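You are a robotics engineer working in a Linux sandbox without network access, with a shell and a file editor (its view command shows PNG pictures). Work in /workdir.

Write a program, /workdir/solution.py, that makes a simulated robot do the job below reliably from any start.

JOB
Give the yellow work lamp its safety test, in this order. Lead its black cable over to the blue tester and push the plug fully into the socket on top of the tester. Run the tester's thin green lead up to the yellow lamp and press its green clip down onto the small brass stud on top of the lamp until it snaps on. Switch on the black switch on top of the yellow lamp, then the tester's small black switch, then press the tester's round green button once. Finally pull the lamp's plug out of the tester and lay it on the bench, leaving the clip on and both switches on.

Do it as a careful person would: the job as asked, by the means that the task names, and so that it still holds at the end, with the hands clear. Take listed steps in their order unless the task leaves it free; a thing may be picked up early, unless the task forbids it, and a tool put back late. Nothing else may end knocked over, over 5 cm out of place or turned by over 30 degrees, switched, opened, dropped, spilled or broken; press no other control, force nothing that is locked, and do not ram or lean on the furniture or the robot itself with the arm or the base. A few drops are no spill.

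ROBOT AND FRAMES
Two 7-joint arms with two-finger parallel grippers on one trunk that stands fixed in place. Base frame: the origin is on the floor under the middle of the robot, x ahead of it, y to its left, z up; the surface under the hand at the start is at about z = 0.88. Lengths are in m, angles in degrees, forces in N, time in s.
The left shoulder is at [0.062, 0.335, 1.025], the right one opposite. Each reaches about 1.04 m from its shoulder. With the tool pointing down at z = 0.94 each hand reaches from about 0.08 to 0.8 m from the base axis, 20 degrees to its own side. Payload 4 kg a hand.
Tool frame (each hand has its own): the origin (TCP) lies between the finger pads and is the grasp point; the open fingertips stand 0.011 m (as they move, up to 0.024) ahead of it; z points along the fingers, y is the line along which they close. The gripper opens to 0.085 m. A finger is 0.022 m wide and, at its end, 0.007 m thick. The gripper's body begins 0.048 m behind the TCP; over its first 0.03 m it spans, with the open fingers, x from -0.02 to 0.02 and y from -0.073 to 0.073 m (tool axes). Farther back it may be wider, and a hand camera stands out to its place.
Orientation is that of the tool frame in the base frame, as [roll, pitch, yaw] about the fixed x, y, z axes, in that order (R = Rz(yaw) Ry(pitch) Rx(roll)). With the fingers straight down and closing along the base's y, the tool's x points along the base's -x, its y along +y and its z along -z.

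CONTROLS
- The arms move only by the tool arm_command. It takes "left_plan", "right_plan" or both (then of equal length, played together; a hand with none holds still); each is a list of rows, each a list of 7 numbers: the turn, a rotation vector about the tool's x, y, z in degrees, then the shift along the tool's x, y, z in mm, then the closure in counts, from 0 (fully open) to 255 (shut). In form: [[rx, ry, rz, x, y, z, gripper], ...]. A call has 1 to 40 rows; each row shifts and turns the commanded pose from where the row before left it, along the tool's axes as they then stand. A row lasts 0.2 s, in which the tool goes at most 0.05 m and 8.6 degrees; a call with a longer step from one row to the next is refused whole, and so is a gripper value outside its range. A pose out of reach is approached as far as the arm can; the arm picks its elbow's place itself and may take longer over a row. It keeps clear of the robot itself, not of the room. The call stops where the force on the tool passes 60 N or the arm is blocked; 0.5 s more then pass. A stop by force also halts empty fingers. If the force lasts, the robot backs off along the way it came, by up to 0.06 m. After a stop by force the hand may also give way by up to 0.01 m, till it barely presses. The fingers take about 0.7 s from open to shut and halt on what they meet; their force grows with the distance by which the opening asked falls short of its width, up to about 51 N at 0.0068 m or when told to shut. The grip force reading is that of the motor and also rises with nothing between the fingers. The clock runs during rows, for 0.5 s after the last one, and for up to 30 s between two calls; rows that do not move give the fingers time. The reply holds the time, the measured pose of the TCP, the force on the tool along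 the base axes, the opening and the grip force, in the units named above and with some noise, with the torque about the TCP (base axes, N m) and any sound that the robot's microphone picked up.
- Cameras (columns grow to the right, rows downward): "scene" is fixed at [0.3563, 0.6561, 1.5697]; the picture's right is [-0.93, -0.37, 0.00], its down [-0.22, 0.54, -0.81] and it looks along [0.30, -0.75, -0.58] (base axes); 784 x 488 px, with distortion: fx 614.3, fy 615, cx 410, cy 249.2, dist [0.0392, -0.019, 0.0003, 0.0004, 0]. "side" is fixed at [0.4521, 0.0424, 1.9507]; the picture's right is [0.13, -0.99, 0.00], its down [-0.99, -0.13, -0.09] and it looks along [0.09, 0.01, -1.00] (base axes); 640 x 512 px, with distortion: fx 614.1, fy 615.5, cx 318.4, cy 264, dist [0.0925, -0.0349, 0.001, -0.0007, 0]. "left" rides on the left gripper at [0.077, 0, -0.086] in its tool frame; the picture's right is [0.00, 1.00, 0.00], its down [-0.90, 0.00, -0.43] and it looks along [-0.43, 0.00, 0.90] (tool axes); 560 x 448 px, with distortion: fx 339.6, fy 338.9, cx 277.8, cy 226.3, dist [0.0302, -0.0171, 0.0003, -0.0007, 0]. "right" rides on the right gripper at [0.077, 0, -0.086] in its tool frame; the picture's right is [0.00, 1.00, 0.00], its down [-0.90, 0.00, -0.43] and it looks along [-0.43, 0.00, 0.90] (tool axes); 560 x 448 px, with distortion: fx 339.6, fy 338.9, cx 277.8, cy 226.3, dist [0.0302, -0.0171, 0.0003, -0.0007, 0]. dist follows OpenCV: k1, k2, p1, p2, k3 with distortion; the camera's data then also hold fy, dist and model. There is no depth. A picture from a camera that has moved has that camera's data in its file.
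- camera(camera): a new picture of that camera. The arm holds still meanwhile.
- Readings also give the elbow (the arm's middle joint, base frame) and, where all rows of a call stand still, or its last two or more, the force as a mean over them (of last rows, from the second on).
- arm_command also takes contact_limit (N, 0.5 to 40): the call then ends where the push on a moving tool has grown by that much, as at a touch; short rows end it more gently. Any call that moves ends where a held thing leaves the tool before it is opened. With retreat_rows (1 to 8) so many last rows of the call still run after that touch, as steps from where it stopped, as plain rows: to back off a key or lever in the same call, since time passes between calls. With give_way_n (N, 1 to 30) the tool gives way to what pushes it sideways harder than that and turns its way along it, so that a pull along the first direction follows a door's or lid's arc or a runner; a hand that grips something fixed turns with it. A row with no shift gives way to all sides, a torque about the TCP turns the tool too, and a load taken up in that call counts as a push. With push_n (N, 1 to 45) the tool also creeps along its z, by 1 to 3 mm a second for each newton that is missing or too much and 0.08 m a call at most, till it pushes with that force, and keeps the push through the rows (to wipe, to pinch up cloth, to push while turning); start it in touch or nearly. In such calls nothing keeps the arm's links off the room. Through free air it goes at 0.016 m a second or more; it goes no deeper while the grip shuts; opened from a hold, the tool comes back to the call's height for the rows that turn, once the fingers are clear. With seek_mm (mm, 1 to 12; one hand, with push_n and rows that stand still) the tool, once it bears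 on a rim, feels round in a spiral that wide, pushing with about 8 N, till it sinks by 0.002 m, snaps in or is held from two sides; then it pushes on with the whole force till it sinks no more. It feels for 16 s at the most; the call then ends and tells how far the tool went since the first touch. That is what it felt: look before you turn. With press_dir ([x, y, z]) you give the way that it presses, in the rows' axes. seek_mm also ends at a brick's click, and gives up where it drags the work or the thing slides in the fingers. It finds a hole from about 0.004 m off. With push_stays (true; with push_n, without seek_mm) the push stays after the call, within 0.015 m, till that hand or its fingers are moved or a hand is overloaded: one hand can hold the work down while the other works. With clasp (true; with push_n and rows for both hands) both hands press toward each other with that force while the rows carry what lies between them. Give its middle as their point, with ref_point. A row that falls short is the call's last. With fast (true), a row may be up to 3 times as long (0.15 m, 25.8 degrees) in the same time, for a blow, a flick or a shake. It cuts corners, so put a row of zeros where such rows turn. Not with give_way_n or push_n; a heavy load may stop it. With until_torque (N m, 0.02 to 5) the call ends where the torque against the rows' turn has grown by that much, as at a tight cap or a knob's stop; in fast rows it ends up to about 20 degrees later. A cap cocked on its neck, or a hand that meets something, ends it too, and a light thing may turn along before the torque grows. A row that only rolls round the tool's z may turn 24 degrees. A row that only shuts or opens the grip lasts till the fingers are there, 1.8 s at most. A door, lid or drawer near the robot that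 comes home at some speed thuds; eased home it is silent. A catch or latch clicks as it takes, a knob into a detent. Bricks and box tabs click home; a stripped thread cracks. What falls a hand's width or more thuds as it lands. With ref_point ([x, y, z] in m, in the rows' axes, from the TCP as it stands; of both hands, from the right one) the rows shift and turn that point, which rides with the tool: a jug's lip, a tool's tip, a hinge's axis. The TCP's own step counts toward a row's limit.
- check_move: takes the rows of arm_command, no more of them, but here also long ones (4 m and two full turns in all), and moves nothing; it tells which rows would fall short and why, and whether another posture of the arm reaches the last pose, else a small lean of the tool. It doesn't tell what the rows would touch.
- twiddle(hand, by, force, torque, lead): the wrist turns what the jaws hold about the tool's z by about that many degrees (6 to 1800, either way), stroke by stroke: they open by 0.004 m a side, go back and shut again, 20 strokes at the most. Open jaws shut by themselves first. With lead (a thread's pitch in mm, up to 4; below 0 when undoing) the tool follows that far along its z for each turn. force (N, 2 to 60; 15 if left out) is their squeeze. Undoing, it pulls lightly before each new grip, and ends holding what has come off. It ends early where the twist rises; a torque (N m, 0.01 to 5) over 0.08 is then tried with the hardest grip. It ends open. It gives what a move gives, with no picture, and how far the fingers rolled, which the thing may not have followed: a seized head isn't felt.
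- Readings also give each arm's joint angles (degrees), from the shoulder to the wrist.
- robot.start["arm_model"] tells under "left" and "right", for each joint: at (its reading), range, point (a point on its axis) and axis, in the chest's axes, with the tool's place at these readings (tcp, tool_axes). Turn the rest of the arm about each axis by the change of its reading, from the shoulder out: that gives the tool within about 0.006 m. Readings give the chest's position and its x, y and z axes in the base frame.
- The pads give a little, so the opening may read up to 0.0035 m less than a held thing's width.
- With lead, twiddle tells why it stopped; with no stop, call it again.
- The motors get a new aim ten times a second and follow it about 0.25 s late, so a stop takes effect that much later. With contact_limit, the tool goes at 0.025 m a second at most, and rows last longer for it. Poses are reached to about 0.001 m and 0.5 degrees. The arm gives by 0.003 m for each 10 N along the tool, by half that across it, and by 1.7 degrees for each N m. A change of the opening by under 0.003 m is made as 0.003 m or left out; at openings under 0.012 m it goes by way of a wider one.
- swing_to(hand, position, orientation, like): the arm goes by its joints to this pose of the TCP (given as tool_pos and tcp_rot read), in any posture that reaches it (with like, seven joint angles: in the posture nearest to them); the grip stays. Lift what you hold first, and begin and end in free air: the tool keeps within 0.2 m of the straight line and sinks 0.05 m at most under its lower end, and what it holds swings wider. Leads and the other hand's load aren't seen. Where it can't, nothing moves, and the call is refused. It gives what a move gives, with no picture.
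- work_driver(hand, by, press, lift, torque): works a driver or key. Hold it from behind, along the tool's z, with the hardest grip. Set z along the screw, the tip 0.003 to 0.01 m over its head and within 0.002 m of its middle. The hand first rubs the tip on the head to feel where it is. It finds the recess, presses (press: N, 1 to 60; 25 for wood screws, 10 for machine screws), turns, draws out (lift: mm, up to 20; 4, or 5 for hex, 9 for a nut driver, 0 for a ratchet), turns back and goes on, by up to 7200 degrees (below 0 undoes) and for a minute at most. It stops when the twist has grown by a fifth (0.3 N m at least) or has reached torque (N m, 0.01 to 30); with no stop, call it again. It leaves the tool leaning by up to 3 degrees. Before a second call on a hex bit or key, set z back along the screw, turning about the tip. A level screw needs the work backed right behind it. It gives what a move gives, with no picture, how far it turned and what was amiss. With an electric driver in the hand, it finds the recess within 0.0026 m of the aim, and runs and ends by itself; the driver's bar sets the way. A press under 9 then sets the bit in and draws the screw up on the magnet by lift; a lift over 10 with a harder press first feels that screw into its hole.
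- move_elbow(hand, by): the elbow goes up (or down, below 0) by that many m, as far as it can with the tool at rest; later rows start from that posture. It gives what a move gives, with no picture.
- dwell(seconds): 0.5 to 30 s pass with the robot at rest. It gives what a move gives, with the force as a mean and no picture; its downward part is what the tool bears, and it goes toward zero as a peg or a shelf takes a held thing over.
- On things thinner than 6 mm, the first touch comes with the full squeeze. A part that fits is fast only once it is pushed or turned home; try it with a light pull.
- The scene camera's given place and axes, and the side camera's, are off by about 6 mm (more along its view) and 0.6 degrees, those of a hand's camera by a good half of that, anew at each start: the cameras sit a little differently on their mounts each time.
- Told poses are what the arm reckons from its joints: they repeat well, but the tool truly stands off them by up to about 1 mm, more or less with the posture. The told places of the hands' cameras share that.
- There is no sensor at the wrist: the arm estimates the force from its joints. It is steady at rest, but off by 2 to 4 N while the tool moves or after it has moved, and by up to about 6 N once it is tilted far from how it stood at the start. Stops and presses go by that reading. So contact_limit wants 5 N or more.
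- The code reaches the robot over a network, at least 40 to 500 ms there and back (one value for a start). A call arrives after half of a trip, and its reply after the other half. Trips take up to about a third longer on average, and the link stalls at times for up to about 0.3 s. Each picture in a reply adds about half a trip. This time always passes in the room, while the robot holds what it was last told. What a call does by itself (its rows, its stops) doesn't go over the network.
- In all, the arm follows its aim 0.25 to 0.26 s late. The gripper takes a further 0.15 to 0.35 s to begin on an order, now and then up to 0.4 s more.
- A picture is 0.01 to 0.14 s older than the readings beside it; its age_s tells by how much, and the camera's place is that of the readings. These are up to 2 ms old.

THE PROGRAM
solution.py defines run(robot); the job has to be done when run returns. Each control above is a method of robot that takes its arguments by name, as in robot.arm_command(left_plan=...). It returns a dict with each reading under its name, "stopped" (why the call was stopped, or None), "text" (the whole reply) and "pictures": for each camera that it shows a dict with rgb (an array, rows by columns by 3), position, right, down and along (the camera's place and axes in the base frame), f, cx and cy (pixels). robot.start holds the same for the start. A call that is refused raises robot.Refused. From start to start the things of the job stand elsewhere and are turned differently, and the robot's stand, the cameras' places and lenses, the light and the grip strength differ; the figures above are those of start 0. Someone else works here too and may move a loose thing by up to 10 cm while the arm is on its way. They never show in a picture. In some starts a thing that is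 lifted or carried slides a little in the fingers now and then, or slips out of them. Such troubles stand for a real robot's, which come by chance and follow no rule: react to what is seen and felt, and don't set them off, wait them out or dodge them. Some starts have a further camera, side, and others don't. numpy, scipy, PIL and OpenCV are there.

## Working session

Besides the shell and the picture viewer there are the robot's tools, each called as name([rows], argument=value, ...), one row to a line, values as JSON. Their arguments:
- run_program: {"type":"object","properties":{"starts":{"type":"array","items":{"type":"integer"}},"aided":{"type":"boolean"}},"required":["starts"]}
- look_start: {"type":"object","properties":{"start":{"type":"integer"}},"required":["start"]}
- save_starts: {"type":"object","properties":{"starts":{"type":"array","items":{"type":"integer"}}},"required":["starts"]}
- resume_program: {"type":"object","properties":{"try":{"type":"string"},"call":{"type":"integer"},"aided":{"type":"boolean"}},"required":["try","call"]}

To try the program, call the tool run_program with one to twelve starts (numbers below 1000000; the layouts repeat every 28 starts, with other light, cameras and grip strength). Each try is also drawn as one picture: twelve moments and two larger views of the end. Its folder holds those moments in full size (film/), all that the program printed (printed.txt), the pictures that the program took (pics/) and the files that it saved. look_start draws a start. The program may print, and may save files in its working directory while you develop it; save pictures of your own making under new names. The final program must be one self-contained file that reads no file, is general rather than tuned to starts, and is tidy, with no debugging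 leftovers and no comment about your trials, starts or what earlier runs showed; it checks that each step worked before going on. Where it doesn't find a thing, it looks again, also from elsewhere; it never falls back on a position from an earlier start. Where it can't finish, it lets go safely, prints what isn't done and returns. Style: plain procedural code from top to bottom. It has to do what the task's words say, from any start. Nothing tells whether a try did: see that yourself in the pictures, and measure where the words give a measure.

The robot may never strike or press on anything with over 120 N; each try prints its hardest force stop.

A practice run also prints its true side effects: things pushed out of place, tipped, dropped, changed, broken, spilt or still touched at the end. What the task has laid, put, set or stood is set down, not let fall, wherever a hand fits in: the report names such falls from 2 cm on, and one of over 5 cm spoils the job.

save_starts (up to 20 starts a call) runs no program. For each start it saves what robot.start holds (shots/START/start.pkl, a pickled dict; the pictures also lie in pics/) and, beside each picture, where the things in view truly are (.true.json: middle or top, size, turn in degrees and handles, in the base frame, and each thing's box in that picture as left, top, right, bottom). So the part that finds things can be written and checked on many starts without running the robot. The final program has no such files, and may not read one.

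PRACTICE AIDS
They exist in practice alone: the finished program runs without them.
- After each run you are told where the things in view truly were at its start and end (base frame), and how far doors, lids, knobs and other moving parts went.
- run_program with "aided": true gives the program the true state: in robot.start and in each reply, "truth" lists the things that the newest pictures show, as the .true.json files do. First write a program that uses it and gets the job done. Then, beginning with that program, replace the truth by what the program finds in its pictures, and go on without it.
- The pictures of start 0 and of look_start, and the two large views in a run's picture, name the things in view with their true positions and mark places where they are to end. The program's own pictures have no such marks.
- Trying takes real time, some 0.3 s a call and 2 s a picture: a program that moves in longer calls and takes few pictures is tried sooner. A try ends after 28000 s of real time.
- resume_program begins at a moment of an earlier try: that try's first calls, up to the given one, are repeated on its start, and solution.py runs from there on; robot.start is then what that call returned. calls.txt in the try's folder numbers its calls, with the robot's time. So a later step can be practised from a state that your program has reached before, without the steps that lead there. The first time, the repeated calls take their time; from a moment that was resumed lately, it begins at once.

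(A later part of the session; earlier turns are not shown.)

```bash
cd /workdir; cat dev/parts/00_head.py dev/parts/80_steps.py dev/parts/99_run.py
```

```text
"""Safety test of the yellow work lamp, for a robot with two arms.

All lengths are in metres, angles in degrees and forces in newtons. Poses are 4 x 4 matrices in the base frame.
"""
import itertools
import math

import cv2
import numpy as np
from scipy.optimize import least_squares
from scipy.spatial.distance import cdist
from scipy.spatial.transform import Rotation

HANDS = ("left", "right")
UP = np.array([0.0, 0.0, 1.0])
BENCH_Z = 0.88
OPEN = 0.085
WRIST_TO_TCP = 0.3095
CAMERA_PLACE = np.array([0.077, 0.0, -0.086])
CAMERA_SIGHT = np.array([-0.34, 0.0, 0.94])

# The tester's frame lies on the bench under its socket; the tester is bolted to the bench.
BENCH_TOP = ((-0.25, -0.45, -0.1), (0.335, 0.7, 0.4))
FIXTURES = {
    "tester": ((-0.082, -0.062, 0.0), (0.082, 0.202, 0.061)),
    "plate": ((-0.1, -0.08, 0.0), (0.1, 0.222, 0.008)),
    "socket": ((-0.043, -0.043, 0.0), (0.043, 0.043, 0.097)),
    "tester switch": ((-0.05, 0.15, 0.0), (-0.01, 0.17, 0.082)),
    "button": ((-0.043, 0.092, 0.0), (-0.017, 0.118, 0.07)),
    "wall": ((0.335, -2.0, 0.0), (0.6, 1.0, 1.0)),
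    "shelf": ((0.104, -2.0, 0.537), (0.6, 0.72, 0.8)),
    "free outlet": ((0.295, 0.247, 0.112), (0.4, 0.343, 0.208)),
    "tester's outlet": ((0.265, -0.025, 0.09), (0.4, 0.075, 0.208)),
    "lamp's outlet": ((0.265, 0.515, 0.09), (0.4, 0.615, 0.208)),
    "heat gun": ((-0.125, -0.48, 0.0), (0.2, -0.345, 0.37)),
    "heat gun's lead": ((0.15, -0.42, 0.0), (0.4, -0.165, 0.26)),
}

# A lamp's frame lies on the bench under its middle; x points to the stud, y to its back.
LAMP_PARTS = {
    "head": ((-0.061, -0.026, 0.0), (0.061, 0.026, 0.17)),
    "yoke": ((-0.08, -0.016, 0.0), (0.08, 0.016, 0.135)),
    "foot": ((-0.07, -0.052, 0.0), (0.07, 0.052, 0.014)),
    "switch": ((-0.008, -0.016, 0.17), (0.008, 0.016, 0.193)),
}

# What each switch sits on.
CASES = {"lamp": "lamp head", "tester": "tester"}

# The plug's frame lies in the middle of its body; the pins point along -z and the cable leaves along -y.
PLUG_HALF = np.array([0.0177, 0.0197, 0.0134])
PIN_TIPS = np.array([[-0.0095, 0, -0.031], [0.0095, 0, -0.031]])

# Places in the frames of the tester and of the lamp.
SOCKET = np.array([0.0, 0.0, 0.097])
PLUG_HOME = np.array([0.0, 0.0, 0.109])
BUTTON = np.array([-0.03, 0.105, 0.068])
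DISPLAY = np.array([0.04, 0.125, 0.062])
TESTER_PIVOT = np.array([-0.03, 0.16, 0.061])
LEAD_START = np.array([-0.05, 0.21, 0.03])
LAMP_PIVOT = np.array([0.0, 0.0, 0.171])
STUD = np.array([0.04, 0.0, 0.172])
CLIP_HOME = np.array([0.04, 0.0, 0.191])

# Poses of the left hand for a look over the whole bench (position, heading, tilt); the right hand mirrors them.
SURVEY = (((0.45, 0.23, 1.19), 80, 15), ((0.45, 0.2, 1.21), 0, 10),
          ((0.5, 0.19, 1.25), -30, 35), ((0.45, 0.25, 1.27), -10, 52))

known = {}


# ---------------------------------------------------------------- the steps of the test

def push_plug_home(hand):
    """Pushes the held plug down into the socket, feeling for the holes if its pins stand on the face."""
    listen()
    move(hand, shifted(aim(hand), -(above_home(held_pose(hand)) + 0.002) * UP), pace=0.002, contact_limit=8)
    if above_home(held_pose(hand)) > 0.0135:
        press(hand, 15, seek_mm=6)
    press(hand, 25)
    if above_home(held_pose(hand)) > 0.0135 and not heard("snap"):
        return False
    press_till_snap(hand, (45,))
    known["plug"] = held_pose(hand)
    let_go(hand, known["grip width"] + 0.016)
    return True


def bring_in_low(hand, goal):
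    """Brings the plug low over the socket from the lamp's side, so that the socket wipes the cable from under it."""
    side, load = known["tester"][:3, 1], load_of("plug", known["hold"])
    for aside, above in ((0.11, 0.012), (0.09, 0.025), (0.06, 0.035)):
        beside = shifted(goal, aside * side + above * UP)
        if awkwardness(hand, (beside @ inverse(known["hold"]))[None], opening(hand), load)[0] < 20:
            break
    if carry(hand, "plug", beside):
        check_hold(hand, "plug", [take_picture(hand)])
        way = [shifted(goal, away * side + 0.026 * UP) @ inverse(known["hold"]) for away in (0.7 * aside, 0)]
        clear = np.isfinite(trace(hand, [way], opening(hand), load_of("plug", known["hold"]))[0])
        if clear and move(hand, *way, pace=0.01, contact_limit=15):
            return holds(hand)
    return holds(hand) and carry(hand, "plug", shifted(goal, 0.042 * UP))


def insert_plug(hand):
    """Takes the held plug to the socket, lines it up with the help of the other hand's camera and pushes it in."""
    goal = best_goal(hand, "plug", socket_goals()) if known["firm"] else None
    if lift(hand):
        lead_round_lamp(hand, socket_goals()[0][0])
    if goal is None or not holds(hand) or not bring_in_low(hand, goal):
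        return False
    for aside in (0.0, 0.0, 0.004, -0.004):
        closing = measured(hand)[:3, 1]
        side = look_at(other_hand(hand), held_pose(hand)[:3, 3], 0.24, lambda ways: 4 * (1 - np.abs(ways @ closing)))
        check_hold(hand, "plug", [view for view in (take_picture(hand), side) if view])
        above = shifted(goal, 0.024 * UP + aside * np.cross(closing, UP))
        settle_at(hand, above @ inverse(known["hold"]))
        if not holds(hand):
            return False
        if push_plug_home(hand):
            return True
        move(hand, shifted(aim(hand), 0.03 * UP), pace=0.01)
    return False


def look_at_plug():
    """Checks on the plug in the socket with both hands' cameras, from where they are, or else looks for it."""
    views = [take_picture(hand) for hand in HANDS]
    if heard("snap") and socket_is_filled(views):
        return True
    pose, share = fit(views, SHAPES["plug"], known["plug"], (0.003, 0.003, 0.006, 4, 4, 4), (16, 10, 6, 3, 2))
    if share < 0.3:
        return socket_is_filled(views) or find_loose("plug")
    known["plug"] = pose
    return True


def hover_over(top, leave_out):
    """Brings shut fingertips over a point; gives the hand and the pose in which they touch it."""
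    poses = np.array([backed(tool_pose(top, heading, tilt), tip_reach(0))
                      for heading in range(-90, 91, 15) for tilt in (0, 10, 20)])
    choices = []
    for hand in HANDS:
        costs = awkwardness(hand, poses, 0.0, None, leave_out + ("other arm",))
        costs += distance_between(poses, aim(hand)) + turn_between(poses, aim(hand)) / 200
        costs += angle_between(poses[:, :3, 2], -UP) / 20 + (angle_between(poses[:, :3, 0], (1, 0, 0)) / 90) ** 2
        choices += [(cost, hand, pose) for cost, pose in zip(costs, poses) if np.isfinite(cost)]
    for _, hand, pose in sorted(choices, key=lambda choice: choice[0])[:4]:
        park(other_hand(hand))
        want_fingers(hand, 0)
        if travel(hand, shifted(pose, 0.05 * UP)):
            return hand, pose
    return None, None


def press_on_plug():
    """Presses a plug that stands in the socket down with the fingertips."""
    hand, touch = hover_over(placed(known["plug"], PLUG_HALF * UP), ("plug", "socket"))
    if hand:
        move(hand, shifted(touch, 0.01 * UP), pace=0.015)
        move(hand, shifted(touch, -0.02 * UP), pace=0.003, contact_limit=10)
        press_till_snap(hand, (25, 45))
        move(hand, shifted(aim(hand), 0.07 * UP), pace=0.02)


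def stand_plug_in_socket():
    for _ in range(8):
        if not find_loose("plug"):
            return False
        if plug_in_socket():
            return True
        hand = take_hold("plug", socket_goals())
        if hand and not insert_plug(hand):
            put_away(hand, "plug", socket_goals())
        elif hand and look_at_plug() and plug_in_socket():
            return True
    return False


def plug_in():
    """The plug is home once it snaps in. Where hard presses bring no snap, it is taken out for a new try."""
    for tries_left in (2, 1, 0):
        if not stand_plug_in_socket():
            return False
        for _ in range(2):
            if plug_in_socket() and not heard("snap"):
                press_on_plug()
                look_at_plug()
        if plug_in_socket() and (heard("snap") or not tries_left and above_home(known["plug"]) < 0.001):
            known["plug"] = seated(known["plug"])
            return True
        if plug_in_socket() and tries_left:
            unplug(socket_goals())
    return False


def stud_goals():
    """The clip's poses on the stud; its lead had better leave toward the tester and clear of the switch."""
    home = placed(known["lamp"], CLIP_HOME)
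    to_tester, to_switch = bearing(placed(known["tester"], LEAD_START) - home), bearing(-known["lamp"][:3, 0])
    leads = np.arange(0, 360, 20)
    costs = (wrapped(leads - to_tester) / 100) ** 2 + 2 * (np.abs(wrapped(leads - to_switch)) < 50)
    return [(frame(turn(UP, lead + 90), home), cost) for lead, cost in zip(leads, costs)]


def snap_clip(hand):
    """Takes the held clip to the stud and presses till it snaps."""
    for _ in range(2):
        view = holds(hand) and check_lamp(hand, load_of("clip", known["hold"]))
        goal = best_goal(hand, "clip", stud_goals()) if view and holds(hand) else None
        if goal is None or not carry(hand, "clip", shifted(goal, 0.02 * UP)):
            return False
        check_hold(hand, "clip", [take_picture(hand)])
        settle_at(hand, shifted(goal, 0.008 * UP) @ inverse(known["hold"]))
        listen()
        move(hand, shifted(aim(hand), -0.02 * UP), pace=0.002, contact_limit=6)
        touches = holds(hand) and abs(held_pose(hand)[2, 3] - goal[2, 3]) < 0.011
        if touches and not press_till_snap(hand, (18, 30)):
            press(hand, 20, seek_mm=4)
            press_till_snap(hand, (45,))
        if heard("snap"):
            known["clip"] = goal
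            let_go(hand, BARREL + 0.016)
            return True
        move(hand, shifted(aim(hand), 0.03 * UP), pace=0.01)
    return False


def clip_is_on(view):
    pose, share = fit([view], SHAPES["clip"], known["clip"], (0.002, 0.002, 0.002, 2, 2, 20), (12, 8, 5, 3, 2))
    return share > 0.3 and distance_between(pose, known["clip"]) < 0.008


def clip_on():
    hand = nearer_hand(known["lamp"][:3, 3])
    park(other_hand(hand))
    check_lamp(hand)
    for _ in range(5):
        if not find_loose("clip"):
            return False
        if heard("snap") and np.linalg.norm(known["clip"][:3, 3] - placed(known["lamp"], CLIP_HOME)) < 0.006:
            known["clip is on"] = True
            return True
        hand = take_hold("clip", stud_goals())
        if hand is None:
            continue
        if not (lift(hand) and snap_clip(hand)):
            put_away(hand, "clip", stud_goals())
        elif clip_is_on(take_picture(hand)):
            known["clip is on"] = True
            return True
    return False


def pivot_of(name):
    """The frame at a switch's pivot: the lever turns about x, and toward y for on."""
    if name == "lamp":
        return known["lamp"] @ frame(position=LAMP_PIVOT)
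    return known["tester"] @ frame(turn(UP, -90), TESTER_PIVOT)


def switch_strokes(name):
    """Ways to grip a lever and turn it over that keep off the case under it, as tool poses, and a cost for each."""
    corners = [(x, y, tip_reach(0.02), 0.0015) for x in (-0.011, 0.011) for y in (-0.019, 0.019)]
    balls, case = np.vstack([corners, hand_balls(0.022)]), boxes_of(CASES[name])
    strokes, costs = [], []
    ways = itertools.product(range(0, 360, 15), range(-90, 91, 6), (-15, -5), (0, -0.005, 0.005))
    for around, lean, end, aside in ways:
        leans = pivot_of(name) @ np.array([frame(turn((1, 0, 0), angle)) for angle in np.linspace(30, end, 4)])
        grip = grip_pose((0, 0, 0), around, lean, 0.007, 0.01) @ frame(position=(aside, 0, 0))
        cost = abs(math.sin(math.radians(2 * around))) / 2 + (end + 15) / 5 + 200 * abs(aside)
        for height in np.arange(0.012, 0.0211, 0.001):
            stroke = leans @ shifted(grip, height * UP)
            stroke = np.array([backed(stroke[0], 0.035), *stroke, backed(stroke[-1], 0.02)])
            centres = balls[:, :3] @ stroke[:, :3, :3].transpose(0, 2, 1) + stroke[:, None, :3, 3]
            if (room_at(centres, case) > balls[:, 3]).all():
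                strokes.append(stroke)
                costs.append(cost + 100 * height)
                break
    return inverse(pivot_of(name)) @ np.array(strokes), np.array(costs)


def turn_lever(hand, name, stroke):
    """Grips the lever and turns it about its pivot, which neither pushes nor tips what it sits on."""
    want_fingers(hand, 0.022)
    if not travel(hand, pivot_of(name) @ stroke[0]):
        return False
    if name == "lamp":
        pose, share = fit([take_picture(hand)], SHAPES["lamp"], known["lamp"], (0.002, 0.002, 0.0002, 0.1, 0.1, 1))
        if share < 0.3:
            return False
        place_lamp(pose, [])
    poses = pivot_of(name) @ stroke
    if not np.isfinite(trace(hand, [poses[1:]], 0.022, None, (f"{name} switch", CASES[name]))[0]):
        return False
    listen()
    if move(hand, poses[1], pace=0.005, contact_limit=8):
        set_fingers(hand, 0)
        if 0.005 < opening(hand) < 0.02:
            move(hand, *poses[2:5], pace=0.015)
        set_fingers(hand, 0.022)
    forget_strain(hand)
    move(hand, backed(aim(hand), 0.02), pace=0.015)
    return switch_is_on(take_picture(hand), pivot_of(name)) or heard("click")


def switch_on(name):
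    strokes, stroke_costs = switch_strokes(name)
    tried = {hand: np.zeros(len(strokes)) for hand in HANDS}
    for attempt in range(5):
        if attempt and name == "lamp":
            view = check_lamp(nearer_hand(known["lamp"][:3, 3]))
            if view and switch_is_on(view, pivot_of(name)):
                return True
        poses = pivot_of(name) @ strokes
        costs = {}
        for hand in HANDS:
            cost = awkwardness(hand, poses.reshape(-1, 4, 4), 0.022, None, (f"{name} switch", CASES[name], "other arm"))
            costs[hand] = cost.reshape(len(poses), -1).mean(axis=1) + stroke_costs + tried[hand]
            costs[hand] += distance_between(poses[:, 0], aim(hand)) + turn_between(poses[:, 0], aim(hand)) / 200
        hand = min(HANDS, key=lambda hand: costs[hand].min())
        best = np.argmin(costs[hand])
        if not np.isfinite(costs[hand][best]):
            return False
        park(other_hand(hand))
        if turn_lever(hand, name, strokes[best]):
            return True
        tried[hand] += 2 * (turn_between(strokes[:, 1], strokes[best, 1]) < 25)
    return False


def display(hand):
    """What the tester's display shows, as a unit vector of grey values."""
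    view, steps = take_picture(hand), np.linspace(-1, 1, 60)
    points = placed(known["tester"], DISPLAY + grid(0.016 * steps, 0.045 * steps, 0.0))
    grey = sample(cv2.GaussianBlur(view["rgb"][..., 1], (0, 0), 1.5), project(view, points)).ravel()
    return unit(grey - grey.mean())


def run_test():
    """Presses the button once and waits till the display changes again, at the test's end."""
    hand, touch = hover_over(placed(known["tester"], BUTTON), ("button", "tester"))
    if hand is None:
        return False
    ready = display(hand)
    for limit in (12, 25, 40):
        listen()
        move(hand, shifted(touch, 0.01 * UP), pace=0.015)
        move(hand, shifted(touch, -0.02 * UP), pace=0.003, contact_limit=limit)
        move(hand, shifted(touch, 0.05 * UP), pace=0.02)
        running = display(hand)
        if heard("click") or running @ ready < 0.8:
            for _ in range(6):
                call("dwell", seconds=2)
                if display(hand) @ running < 0.8:
                    break
            return True
    return False


def pull_plug(hand):
    """Pulls the gripped plug straight up; tells whether it came out and is still held."""
    start = aim(hand)
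    if move(hand, shifted(start, 0.024 * UP), pace=0.003):
        move(hand, shifted(start, 0.055 * UP), pace=0.008)
    forget_strain(hand)
    return holds(hand) and above_home(held_pose(hand)) > 0.03


def plug_on_bench():
    return known["plug"][2, 3] < BENCH_Z + 0.037


def unplug(onward=()):
    """Takes the plug out of the socket and to the bench, handy for any onward goals, and sees that it stays there."""
    known["cable"] = np.zeros((0, 3))
    for _ in range(6):
        in_socket = plug_in_socket()
        hand = take_hold("plug", [])
        if hand and (pull_plug(hand) if in_socket else lift(hand)):
            check_hold(hand, "plug", [take_picture(hand)])
            lay_down(hand, "plug", onward)
        elif hand:
            known["tried"].append((hand, aim(hand)))
            known["plug"] = held_pose(hand) if holds(hand) else known["taken from"]
            let_go(hand, known["grip width"] + SPARE)
        if not find_loose("plug"):
            return False
        if plug_on_bench():
            return True
    return False


def get_ready():
    for hand in HANDS:
        if measured(hand)[2, 3] < 1.2:
            move(hand, shifted(measured(hand), 0.07 * UP))
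        swing_to_rest(hand)
    for shift in (0.0, 0.05, -0.05):
        survey(shift)
        if "lamp" in known and find_tester():
            for place in places_for("clip", known["survey"], 1):
                known["clip"] = frame(position=place)
            return True
    return False


def still_set():
    """Whether the clip and both switches have stayed on."""
    hand = nearer_hand(placed(known["tester"], TESTER_PIVOT))
    park(other_hand(hand))
    tester = look_at(hand, placed(known["tester"], TESTER_PIVOT), 0.24, from_above, unseen=("tester switch",))
    hand = nearer_hand(known["lamp"][:3, 3])
    park(other_hand(hand))
    lamp = check_lamp(hand)
    if not (tester and lamp):
        return False
    return clip_is_on(lamp) and switch_is_on(lamp, pivot_of("lamp")) and switch_is_on(tester, pivot_of("tester"))


def clear_away():
    """Lays down whatever is still held and takes both hands out of the way."""
    for hand in HANDS:
        if holds(hand):
            lay_down(hand, known["held"])
    for hand in HANDS:
        park(hand)


def run(robot):
    start = robot.start
    known.clear()
    known.update({"robot": robot, "reading": start, "model": start["arm_model"],
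                  "chest": np.array(start["chest position"]), "random": np.random.default_rng(0),
                  "fixed cameras": [camera for camera in start["pictures"] if camera not in HANDS],
                  "closure": dict.fromkeys(HANDS, 0), "holder": None, "mount error": {}, "gain": {},
                  "sounds": [], "tried": [], "clip is on": False})
    known["aim"] = {hand: measured(hand) for hand in HANDS}
    steps = [("find the tester and the lamp", get_ready),
             ("plug the lamp into the tester", plug_in),
             ("snap the clip onto the stud", clip_on),
             ("switch the lamp on", lambda: switch_on("lamp")),
             ("switch the tester on", lambda: switch_on("tester")),
             ("press the test button", run_test),
             ("unplug the lamp and lay the plug on the bench", unplug),
             ("see that the clip and both switches are still on", still_set)]
    try:
        while steps and steps[0][1]():
            print("Done:", steps.pop(0)[0])
    except (robot.Refused, ArithmeticError, LookupError, ValueError, cv2.error) as trouble:
        print("Giving up:", repr(trouble))
    for words, _ in steps:
        print("Not done:", words)
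    clear_away()
```

```bash
cd /workdir; cat dev/parts/70_carry.py
```

```text
# ---------------------------------------------------------------- picking up and carrying

# The openings that the jaws read on the plug's sides, ends and neck and on the clip, and what they open by beyond.
SIDES, ENDS, NECK, BARREL = 0.0363, 0.0402, 0.0102, 0.0222
SPARE = 0.022

# Balls that cover a thing, in its own frame.
BULK = {"plug": np.array([[0, 0, -0.004, 0.028]]), "clip": np.array([[0, 0, -0.004, 0.013], [0, 0, 0.006, 0.013]])}


def grip_pose(middle, around, lean, depth, width):
    """A tool pose from above a thing, closing along its y turned by around; the fingertips pass middle by depth."""
    rotation = turn(UP, around) @ turn((0, 1, 0), -lean) @ np.diag([1.0, -1.0, -1.0])
    return backed(frame(rotation, middle), tip_reach(width) - depth)


def depth_for(lean):
    """How far leaning fingertips may pass a thing's middle and still keep off what is under it."""
    return (0.0112 - 0.011 * abs(math.sin(math.radians(lean)))) / math.cos(math.radians(lean))


def grips_for(name):
    """For each width that a thing may be held by: tool poses in its own frame, each with a cost."""
    leans = range(-70, 71, 10)
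    if name == "clip":
        return {BARREL: [(grip_pose((0, 0, 0.006), around, lean, depth_for(lean), BARREL), ((lean - 15) / 50) ** 2)
                         for around in range(0, 360, 20) for lean in leans]}
    grips = {SIDES: [(grip_pose((0, along, 0), around, lean, depth_for(lean), SIDES),
                      ((lean - 15) / 50) ** 2 + 150 * abs(along))
                     for along in (0, -0.011, 0.009) for around in (90, 270) for lean in leans],
             ENDS: [(grip_pose((0, 0, 0), around, side * lean, -0.0075, ENDS), 4 + (lean / 60) ** 2)
                    for around in (0, 180) for side in (-1, 1) for lean in range(40, 141, 10)]}
    if not plug_in_socket():
        necks = [frame(turn((0, 1, 0), roll), (0, -0.035, 0.001)) for roll in range(0, 360, 15)]
        grips[NECK] = [(neck @ grip_pose((0, 0, 0), around, side * lean, 0.006, NECK), 6 + (lean / 40) ** 2)
                       for neck in necks for around, side in ((90, 1), (270, -1)) for lean in (0, 20, 40)]
    return grips


def load_of(name, hold):
    return np.c_[placed(hold, BULK[name][:, :3]), BULK[name][:, 3]]


def cost_of_working(hand, name, poses, width):
    """A cost for gripping or letting go at these tool poses; off the bench, that goes with a hard push or pull."""
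    at_work, drawn_back = (awkwardness(hand, tools, width, None, (name, "other arm"))
                           for tools in (shifted(poses, 0.002 * UP), backed(poses, 0.055)))
    return 0.7 * at_work + 0.5 * drawn_back + effort(hand, poses) * (poses[:, 2, 3] > BENCH_Z + 0.1)


def cost_of_placing(hand, name, goals, grips, width):
    """A cost for each of the goals, which are poses of the thing with their own costs, and each of the grips."""
    places = np.array([goal @ grips for goal, _ in goals])
    costs = cost_of_working(hand, name, places.reshape(-1, 4, 4), width + SPARE / 2).reshape(len(goals), -1)
    return costs + [[cost] for _, cost in goals]


def turned_from(start, goals):
    """The goals, dearer by the turn from start, which twists the thing's cable."""
    return [(goal, cost + (turn_between(goal, start) / 120) ** 2) for goal, cost in goals]


def cable_in_jaws(pose, width):
    """A cost for the cable that the fingers would meet on their way to this pose, and more if it runs across them."""
    x, y, z = placed(inverse(pose), known["cable"]).T
    near = (np.abs(x) < 0.025) & (np.abs(y) < width / 2 + 0.009) & (z > -0.1) & (z < 0.026)
    if near.sum() < 5:
        return 0.0
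    course = np.linalg.eigh(np.cov(x[near], y[near]))[1][:, -1]
    return math.sqrt(np.clip((0.016 - np.abs(x[near])) / 0.008, 0, 1).sum()) * (0.3 + course[0] ** 2)


def cost_of_picking(hand, name, poses, width):
    """A cost for gripping a thing at these tool poses; the socket takes a pull that needs the wrist near the body."""
    costs = cost_of_working(hand, name, poses, width + SPARE)
    for index in np.flatnonzero(np.isfinite(costs)):
        costs[index] += cable_in_jaws(poses[index], width + SPARE)
    for tried_hand, tried in known["tried"]:
        alike = (distance_between(poses, tried) < 0.02) * np.clip(1.5 - turn_between(poses, tried) / 22, 0, 2)
        costs += alike * (2.5 if tried_hand == hand else 0.5)
    if name == "plug" and plug_in_socket():
        wrists = backed(poses, WRIST_TO_TCP)[:, :2, 3]
        costs += ((np.linalg.norm(wrists - shoulder(hand)[:2], axis=1) - 0.44) / 0.04) ** 2
    return costs


def plan_carry(name, goals):
    """Ways to take a thing to one of the goals or else to a better place on the bench, the best first.

    Each is a hand, the tool's pose in the thing's frame and the width held. The neck is only good for the bench.
    """
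    plans, on_bench = [], [(goal, cost + (20 if name == "plug" else 35)) for goal, cost in bench_goals(name, goals)]
    for hand, (width, choices) in itertools.product(HANDS, grips_for(name).items()):
        grips = np.array([grip for grip, _ in choices])
        costs = cost_of_picking(hand, name, known[name] @ grips, width) + [cost for _, cost in choices]
        usable, onward = np.argsort(costs)[:np.isfinite(costs).sum()], np.full(len(grips), np.inf)
        for ends, some in ((goals if width != NECK else [], usable[:150]), (on_bench, usable[:16])):
            if ends and len(some):
                placing = cost_of_placing(hand, name, turned_from(known[name], ends), grips[some], width)
                onward[some] = np.minimum(onward[some], placing.min(axis=0))
        plans += [(cost, hand, grip, width) for cost, grip in zip(costs + onward, grips) if np.isfinite(cost)]
    return [plan[1:] for plan in sorted(plans, key=lambda plan: plan[0])]


def best_goal(hand, name, goals):
    """The goal that suits the way in which the hand holds the thing, or None."""
    grip = inverse(known["hold"])
    costs = cost_of_placing(hand, name, turned_from(held_pose(hand), goals), grip[None], known["grip width"])
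    return goals[np.argmin(costs)][0] if np.isfinite(costs.min()) else None


def cost_of_going_on(name, poses, goals):
    """For each of these poses on the bench, a cost for the best way to take the thing from there to a goal."""
    best = np.full(len(poses), 80.0)
    for hand, (width, choices) in itertools.product(HANDS, grips_for(name).items()):
        if width != NECK:
            grips = np.array([grip for grip, _ in choices])
            costs = cost_of_placing(hand, name, goals, grips, width).min(axis=0) + [cost for _, cost in choices]
            for index in np.argsort(costs)[:min(14, np.isfinite(costs).sum())]:
                best = np.minimum(best, costs[index] + cost_of_working(hand, name, poses @ grips[index], width + SPARE))
    return best


def bench_goals(name, onward):
    """Poses on free parts of the bench round the tester, each with a cost that includes the way to any onward goals.

    The plug may lie on its side.
    """
    stances = [(np.eye(3), 0.031 if name == "plug" else 0.017, 0)]
    if name == "plug":
        stances += [(turn((0, 1, 0), roll), PLUG_HALF[0], 0 if onward else 8) for roll in (-90, 90)]
    poses, costs, xs, ys = [], [], (-0.16, -0.05, 0.04, 0.15, 0.2), (0.11, 0.17, 0.23, 0.29)
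    for x, y, (stance, height, cost) in itertools.product(xs, ys, stances):
        spot = placed(known["tester"], (x, y, height))
        room = room_at(spot, obstacles(("bench", name)))
        cost += 8 * math.hypot(x - 0.16, y - 0.15) + 20 * max(0, 0.08 - room) + 25 * max(0, -x)
        for yaw in range(0, 360, 45) if room > 0.045 else ():
            poses.append(frame(turn(UP, yaw) @ stance, spot))
            costs.append(cost + (wrapped(yaw - 135) / 120) ** 2)
    if onward and poses:
        costs = costs + 0.4 * cost_of_going_on(name, np.array(poses), onward)
    return list(zip(poses, costs))


def holds(hand):
    """Whether the jaws are shut on the thing last gripped."""
    return known["holder"] == hand and opening(hand) > 0.6 * known["grip width"]


def let_go(hand, width):
    """Opens the fingers and draws them back."""
    known["holder"] = None
    set_fingers(hand, width)
    forget_strain(hand)
    move(hand, backed(aim(hand), 0.02), shifted(backed(aim(hand), 0.045), 0.015 * UP), pace=0.015)


def spread_cable(hand, name, pose, width):
    """Opens shut fingers just short of the thing, which pushes strands of cable out of their way to this pose."""
    tips = np.array([(x, y, tip_reach(0)) for x in np.linspace(-0.011, 0.011, 7) for y in (-0.007, 0.007)])
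    stops = [backed(pose, back) for back in np.arange(0.055, 0.0, -0.001)]
    free = list(itertools.takewhile(lambda stop: room_at(placed(stop, tips), boxes_of(name)).min() > 0.001, stops))
    if free:
        move(hand, free[-1], pace=0.005, contact_limit=6)
    set_fingers(hand, width + SPARE)


def close_on(hand, name, grip, width):
    """From just above the thing, places it once more and grips it; tells whether it is held well enough.

    With the cable caught too, the grip is not firm; that will do to move a plug out of a place where grips failed.
    """
    view, in_socket = take_picture(hand), name == "plug" and plug_in_socket()
    if not (in_socket and socket_is_filled([view])):
        pose, share = fit([view], SHAPES[name], known[name], (0.002, 0.002, 0.001, 1, 1, 2), (14, 8, 5, 3, 2))
        if share < 0.3:
            return False
        known[name] = pose
    pose, way = known[name] @ grip, [backed(known[name] @ grip, 0.035)]
    if opening(hand) < width:
        spread_cable(hand, name, pose, width)
        way = []
    if not move(hand, *way, pose, pace=0.005, contact_limit=12) or off_aim(hand):
        let_go(hand, width + SPARE)
        return False
    set_fingers(hand, 0)
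    excess = opening(hand) - width
    firm = abs(excess) < 0.0017 and width != NECK
    may_be_loose = width == NECK or name == "plug" and not in_socket and known["tried"]
    if not (firm or may_be_loose and -0.004 < excess < 0.012):
        let_go(hand, width + SPARE)
        return False
    known.update({"holder": hand, "hold": inverse(grip), "held": name, "firm": firm, "grip width": opening(hand)})
    known["taken from"] = known.pop(name)
    return True


def take_hold(name, goals):
    """Grips the plug or the clip, fit for one of the goals or else for the bench; gives the hand, or None."""
    in_socket = name == "plug" and plug_in_socket()
    for hand, grip, width in plan_carry(name, goals)[:4]:
        pose = known[name] @ grip
        comes_shut = width != NECK and (in_socket or cable_in_jaws(pose, width + SPARE) > 0)
        want_fingers(hand, 0 if comes_shut else width + SPARE)
        if distance_between(aim(other_hand(hand)), pose) < 0.35:
            park(other_hand(hand))
        arrived = travel(hand, backed(pose, 0.055))
        if arrived and in_socket:
            swing_elbow_in(hand)
        if arrived and close_on(hand, name, grip, width):
            return hand
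        known["tried"].append((hand, pose))
        if arrived:
            break
    return None


def lift(hand):
    """Lifts what was just gripped back the way the fingers came; tells whether it came along."""
    out = shifted(backed(aim(hand), 0.03), 0.004 * UP)
    return move(hand, out, shifted(out, 0.02 * UP), pace=0.012) and holds(hand)


def check_hold(hand, name, views):
    """Measures how the thing sits in the fingers, from views of this very moment; it can only slide along the pads."""
    colour, parts, floor = SHAPES[name]
    shape, tool = (colour, [placed(known["hold"], part) for part in parts], floor), measured(hand)
    pose, share = fit(views, shape, tool, (0.001, 0.0003, 0.001, 0.3, 1.5, 0.3), (10, 6, 3, 2))
    slid, slid_share = fit(views, shape, tool, (0.004, 0.0005, 0.004, 0.5, 4, 0.5), (30, 20, 12, 6, 3, 2))
    if max(share, slid_share) > 0.3:
        known["hold"] = inverse(tool) @ (slid if slid_share > share + 0.15 else pose) @ known["hold"]


def held_pose(hand):
    return measured(hand) @ known["hold"]


def carry(hand, name, goal):
    """Takes the held thing to a pose, keeping it low; tells whether it is there and still held."""
    def height(route):
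        return 3 * max(0, route[:, 2, 3].max() - max(route[-1, 2, 3], aim(hand)[2, 3]))

    tool, load = goal @ inverse(known["hold"]), load_of(name, known["hold"])
    return travel(hand, tool, load, pace=0.025, extra_cost=height) and holds(hand)


def lead_round_lamp(hand, goal):
    """Where the lamp is in the way, takes the plug low past it, by the side that does not wind the cable round it."""
    lamp, here = known["lamp"], held_pose(hand)
    back, start, end = (bearing(way) for way in (lamp[:3, 1], (here - lamp)[:3, 3], (goal - lamp)[:3, 3]))
    wound, short = wrapped(start - back), wrapped(end - start)
    if abs(short) < 110:
        return
    for sweep in sorted((short, short - math.copysign(360, short)), key=lambda way: abs(wound + way) + abs(way)):
        halfway = np.array([frame(pose[:3, :3], lamp[:3, 3] + reach * level(start + sweep / 2) + rise * UP)
                            for pose in between(here, goal, (0, 0.25, 0.5, 0.75, 1))
                            for reach in (0.11, 0.14, 0.17) for rise in (0.09, 0.13)])
        tools = halfway @ inverse(known["hold"])
        costs = awkwardness(hand, tools, opening(hand), load_of("plug", known["hold"]))
        costs += 5 * halfway[:, 2, 3] + turn_between(halfway, here) / 200
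        if np.isfinite(costs.min()) and carry(hand, "plug", halfway[np.argmin(costs)]) or not holds(hand):
            return


def lay_down(hand, name, onward=()):
    """Sets the held thing down on the bench, handy for any onward goals, or failing that right below, and lets go."""
    goals = bench_goals(name, onward)
    if name == "clip" and known["taken from"][2, 3] < BENCH_Z + 0.03:
        goals.append((known["taken from"], -5))
    for _ in range(3):
        goal = best_goal(hand, name, goals) if goals and holds(hand) else None
        if goal is None or carry(hand, name, shifted(goal, 0.02 * UP)):
            break
        goals = [entry for entry in goals if distance_between(entry[0], goal) > 0.01]
    if holds(hand):
        move(hand, shifted(aim(hand), (BENCH_Z + 0.005 - held_pose(hand)[2, 3]) * UP), pace=0.003, contact_limit=6)
    if holds(hand):
        known[name] = held_pose(hand)
    let_go(hand, known["grip width"] + SPARE)
    travel(hand, shifted(backed(aim(hand), 0.03), 0.03 * UP), pace=0.02)


def put_away(hand, name, goals):
    """After a try that failed: lays down what is still held, handy for the next try, and looks over the bench anew."""
    lay_down(hand, name, goals)
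    survey()
```

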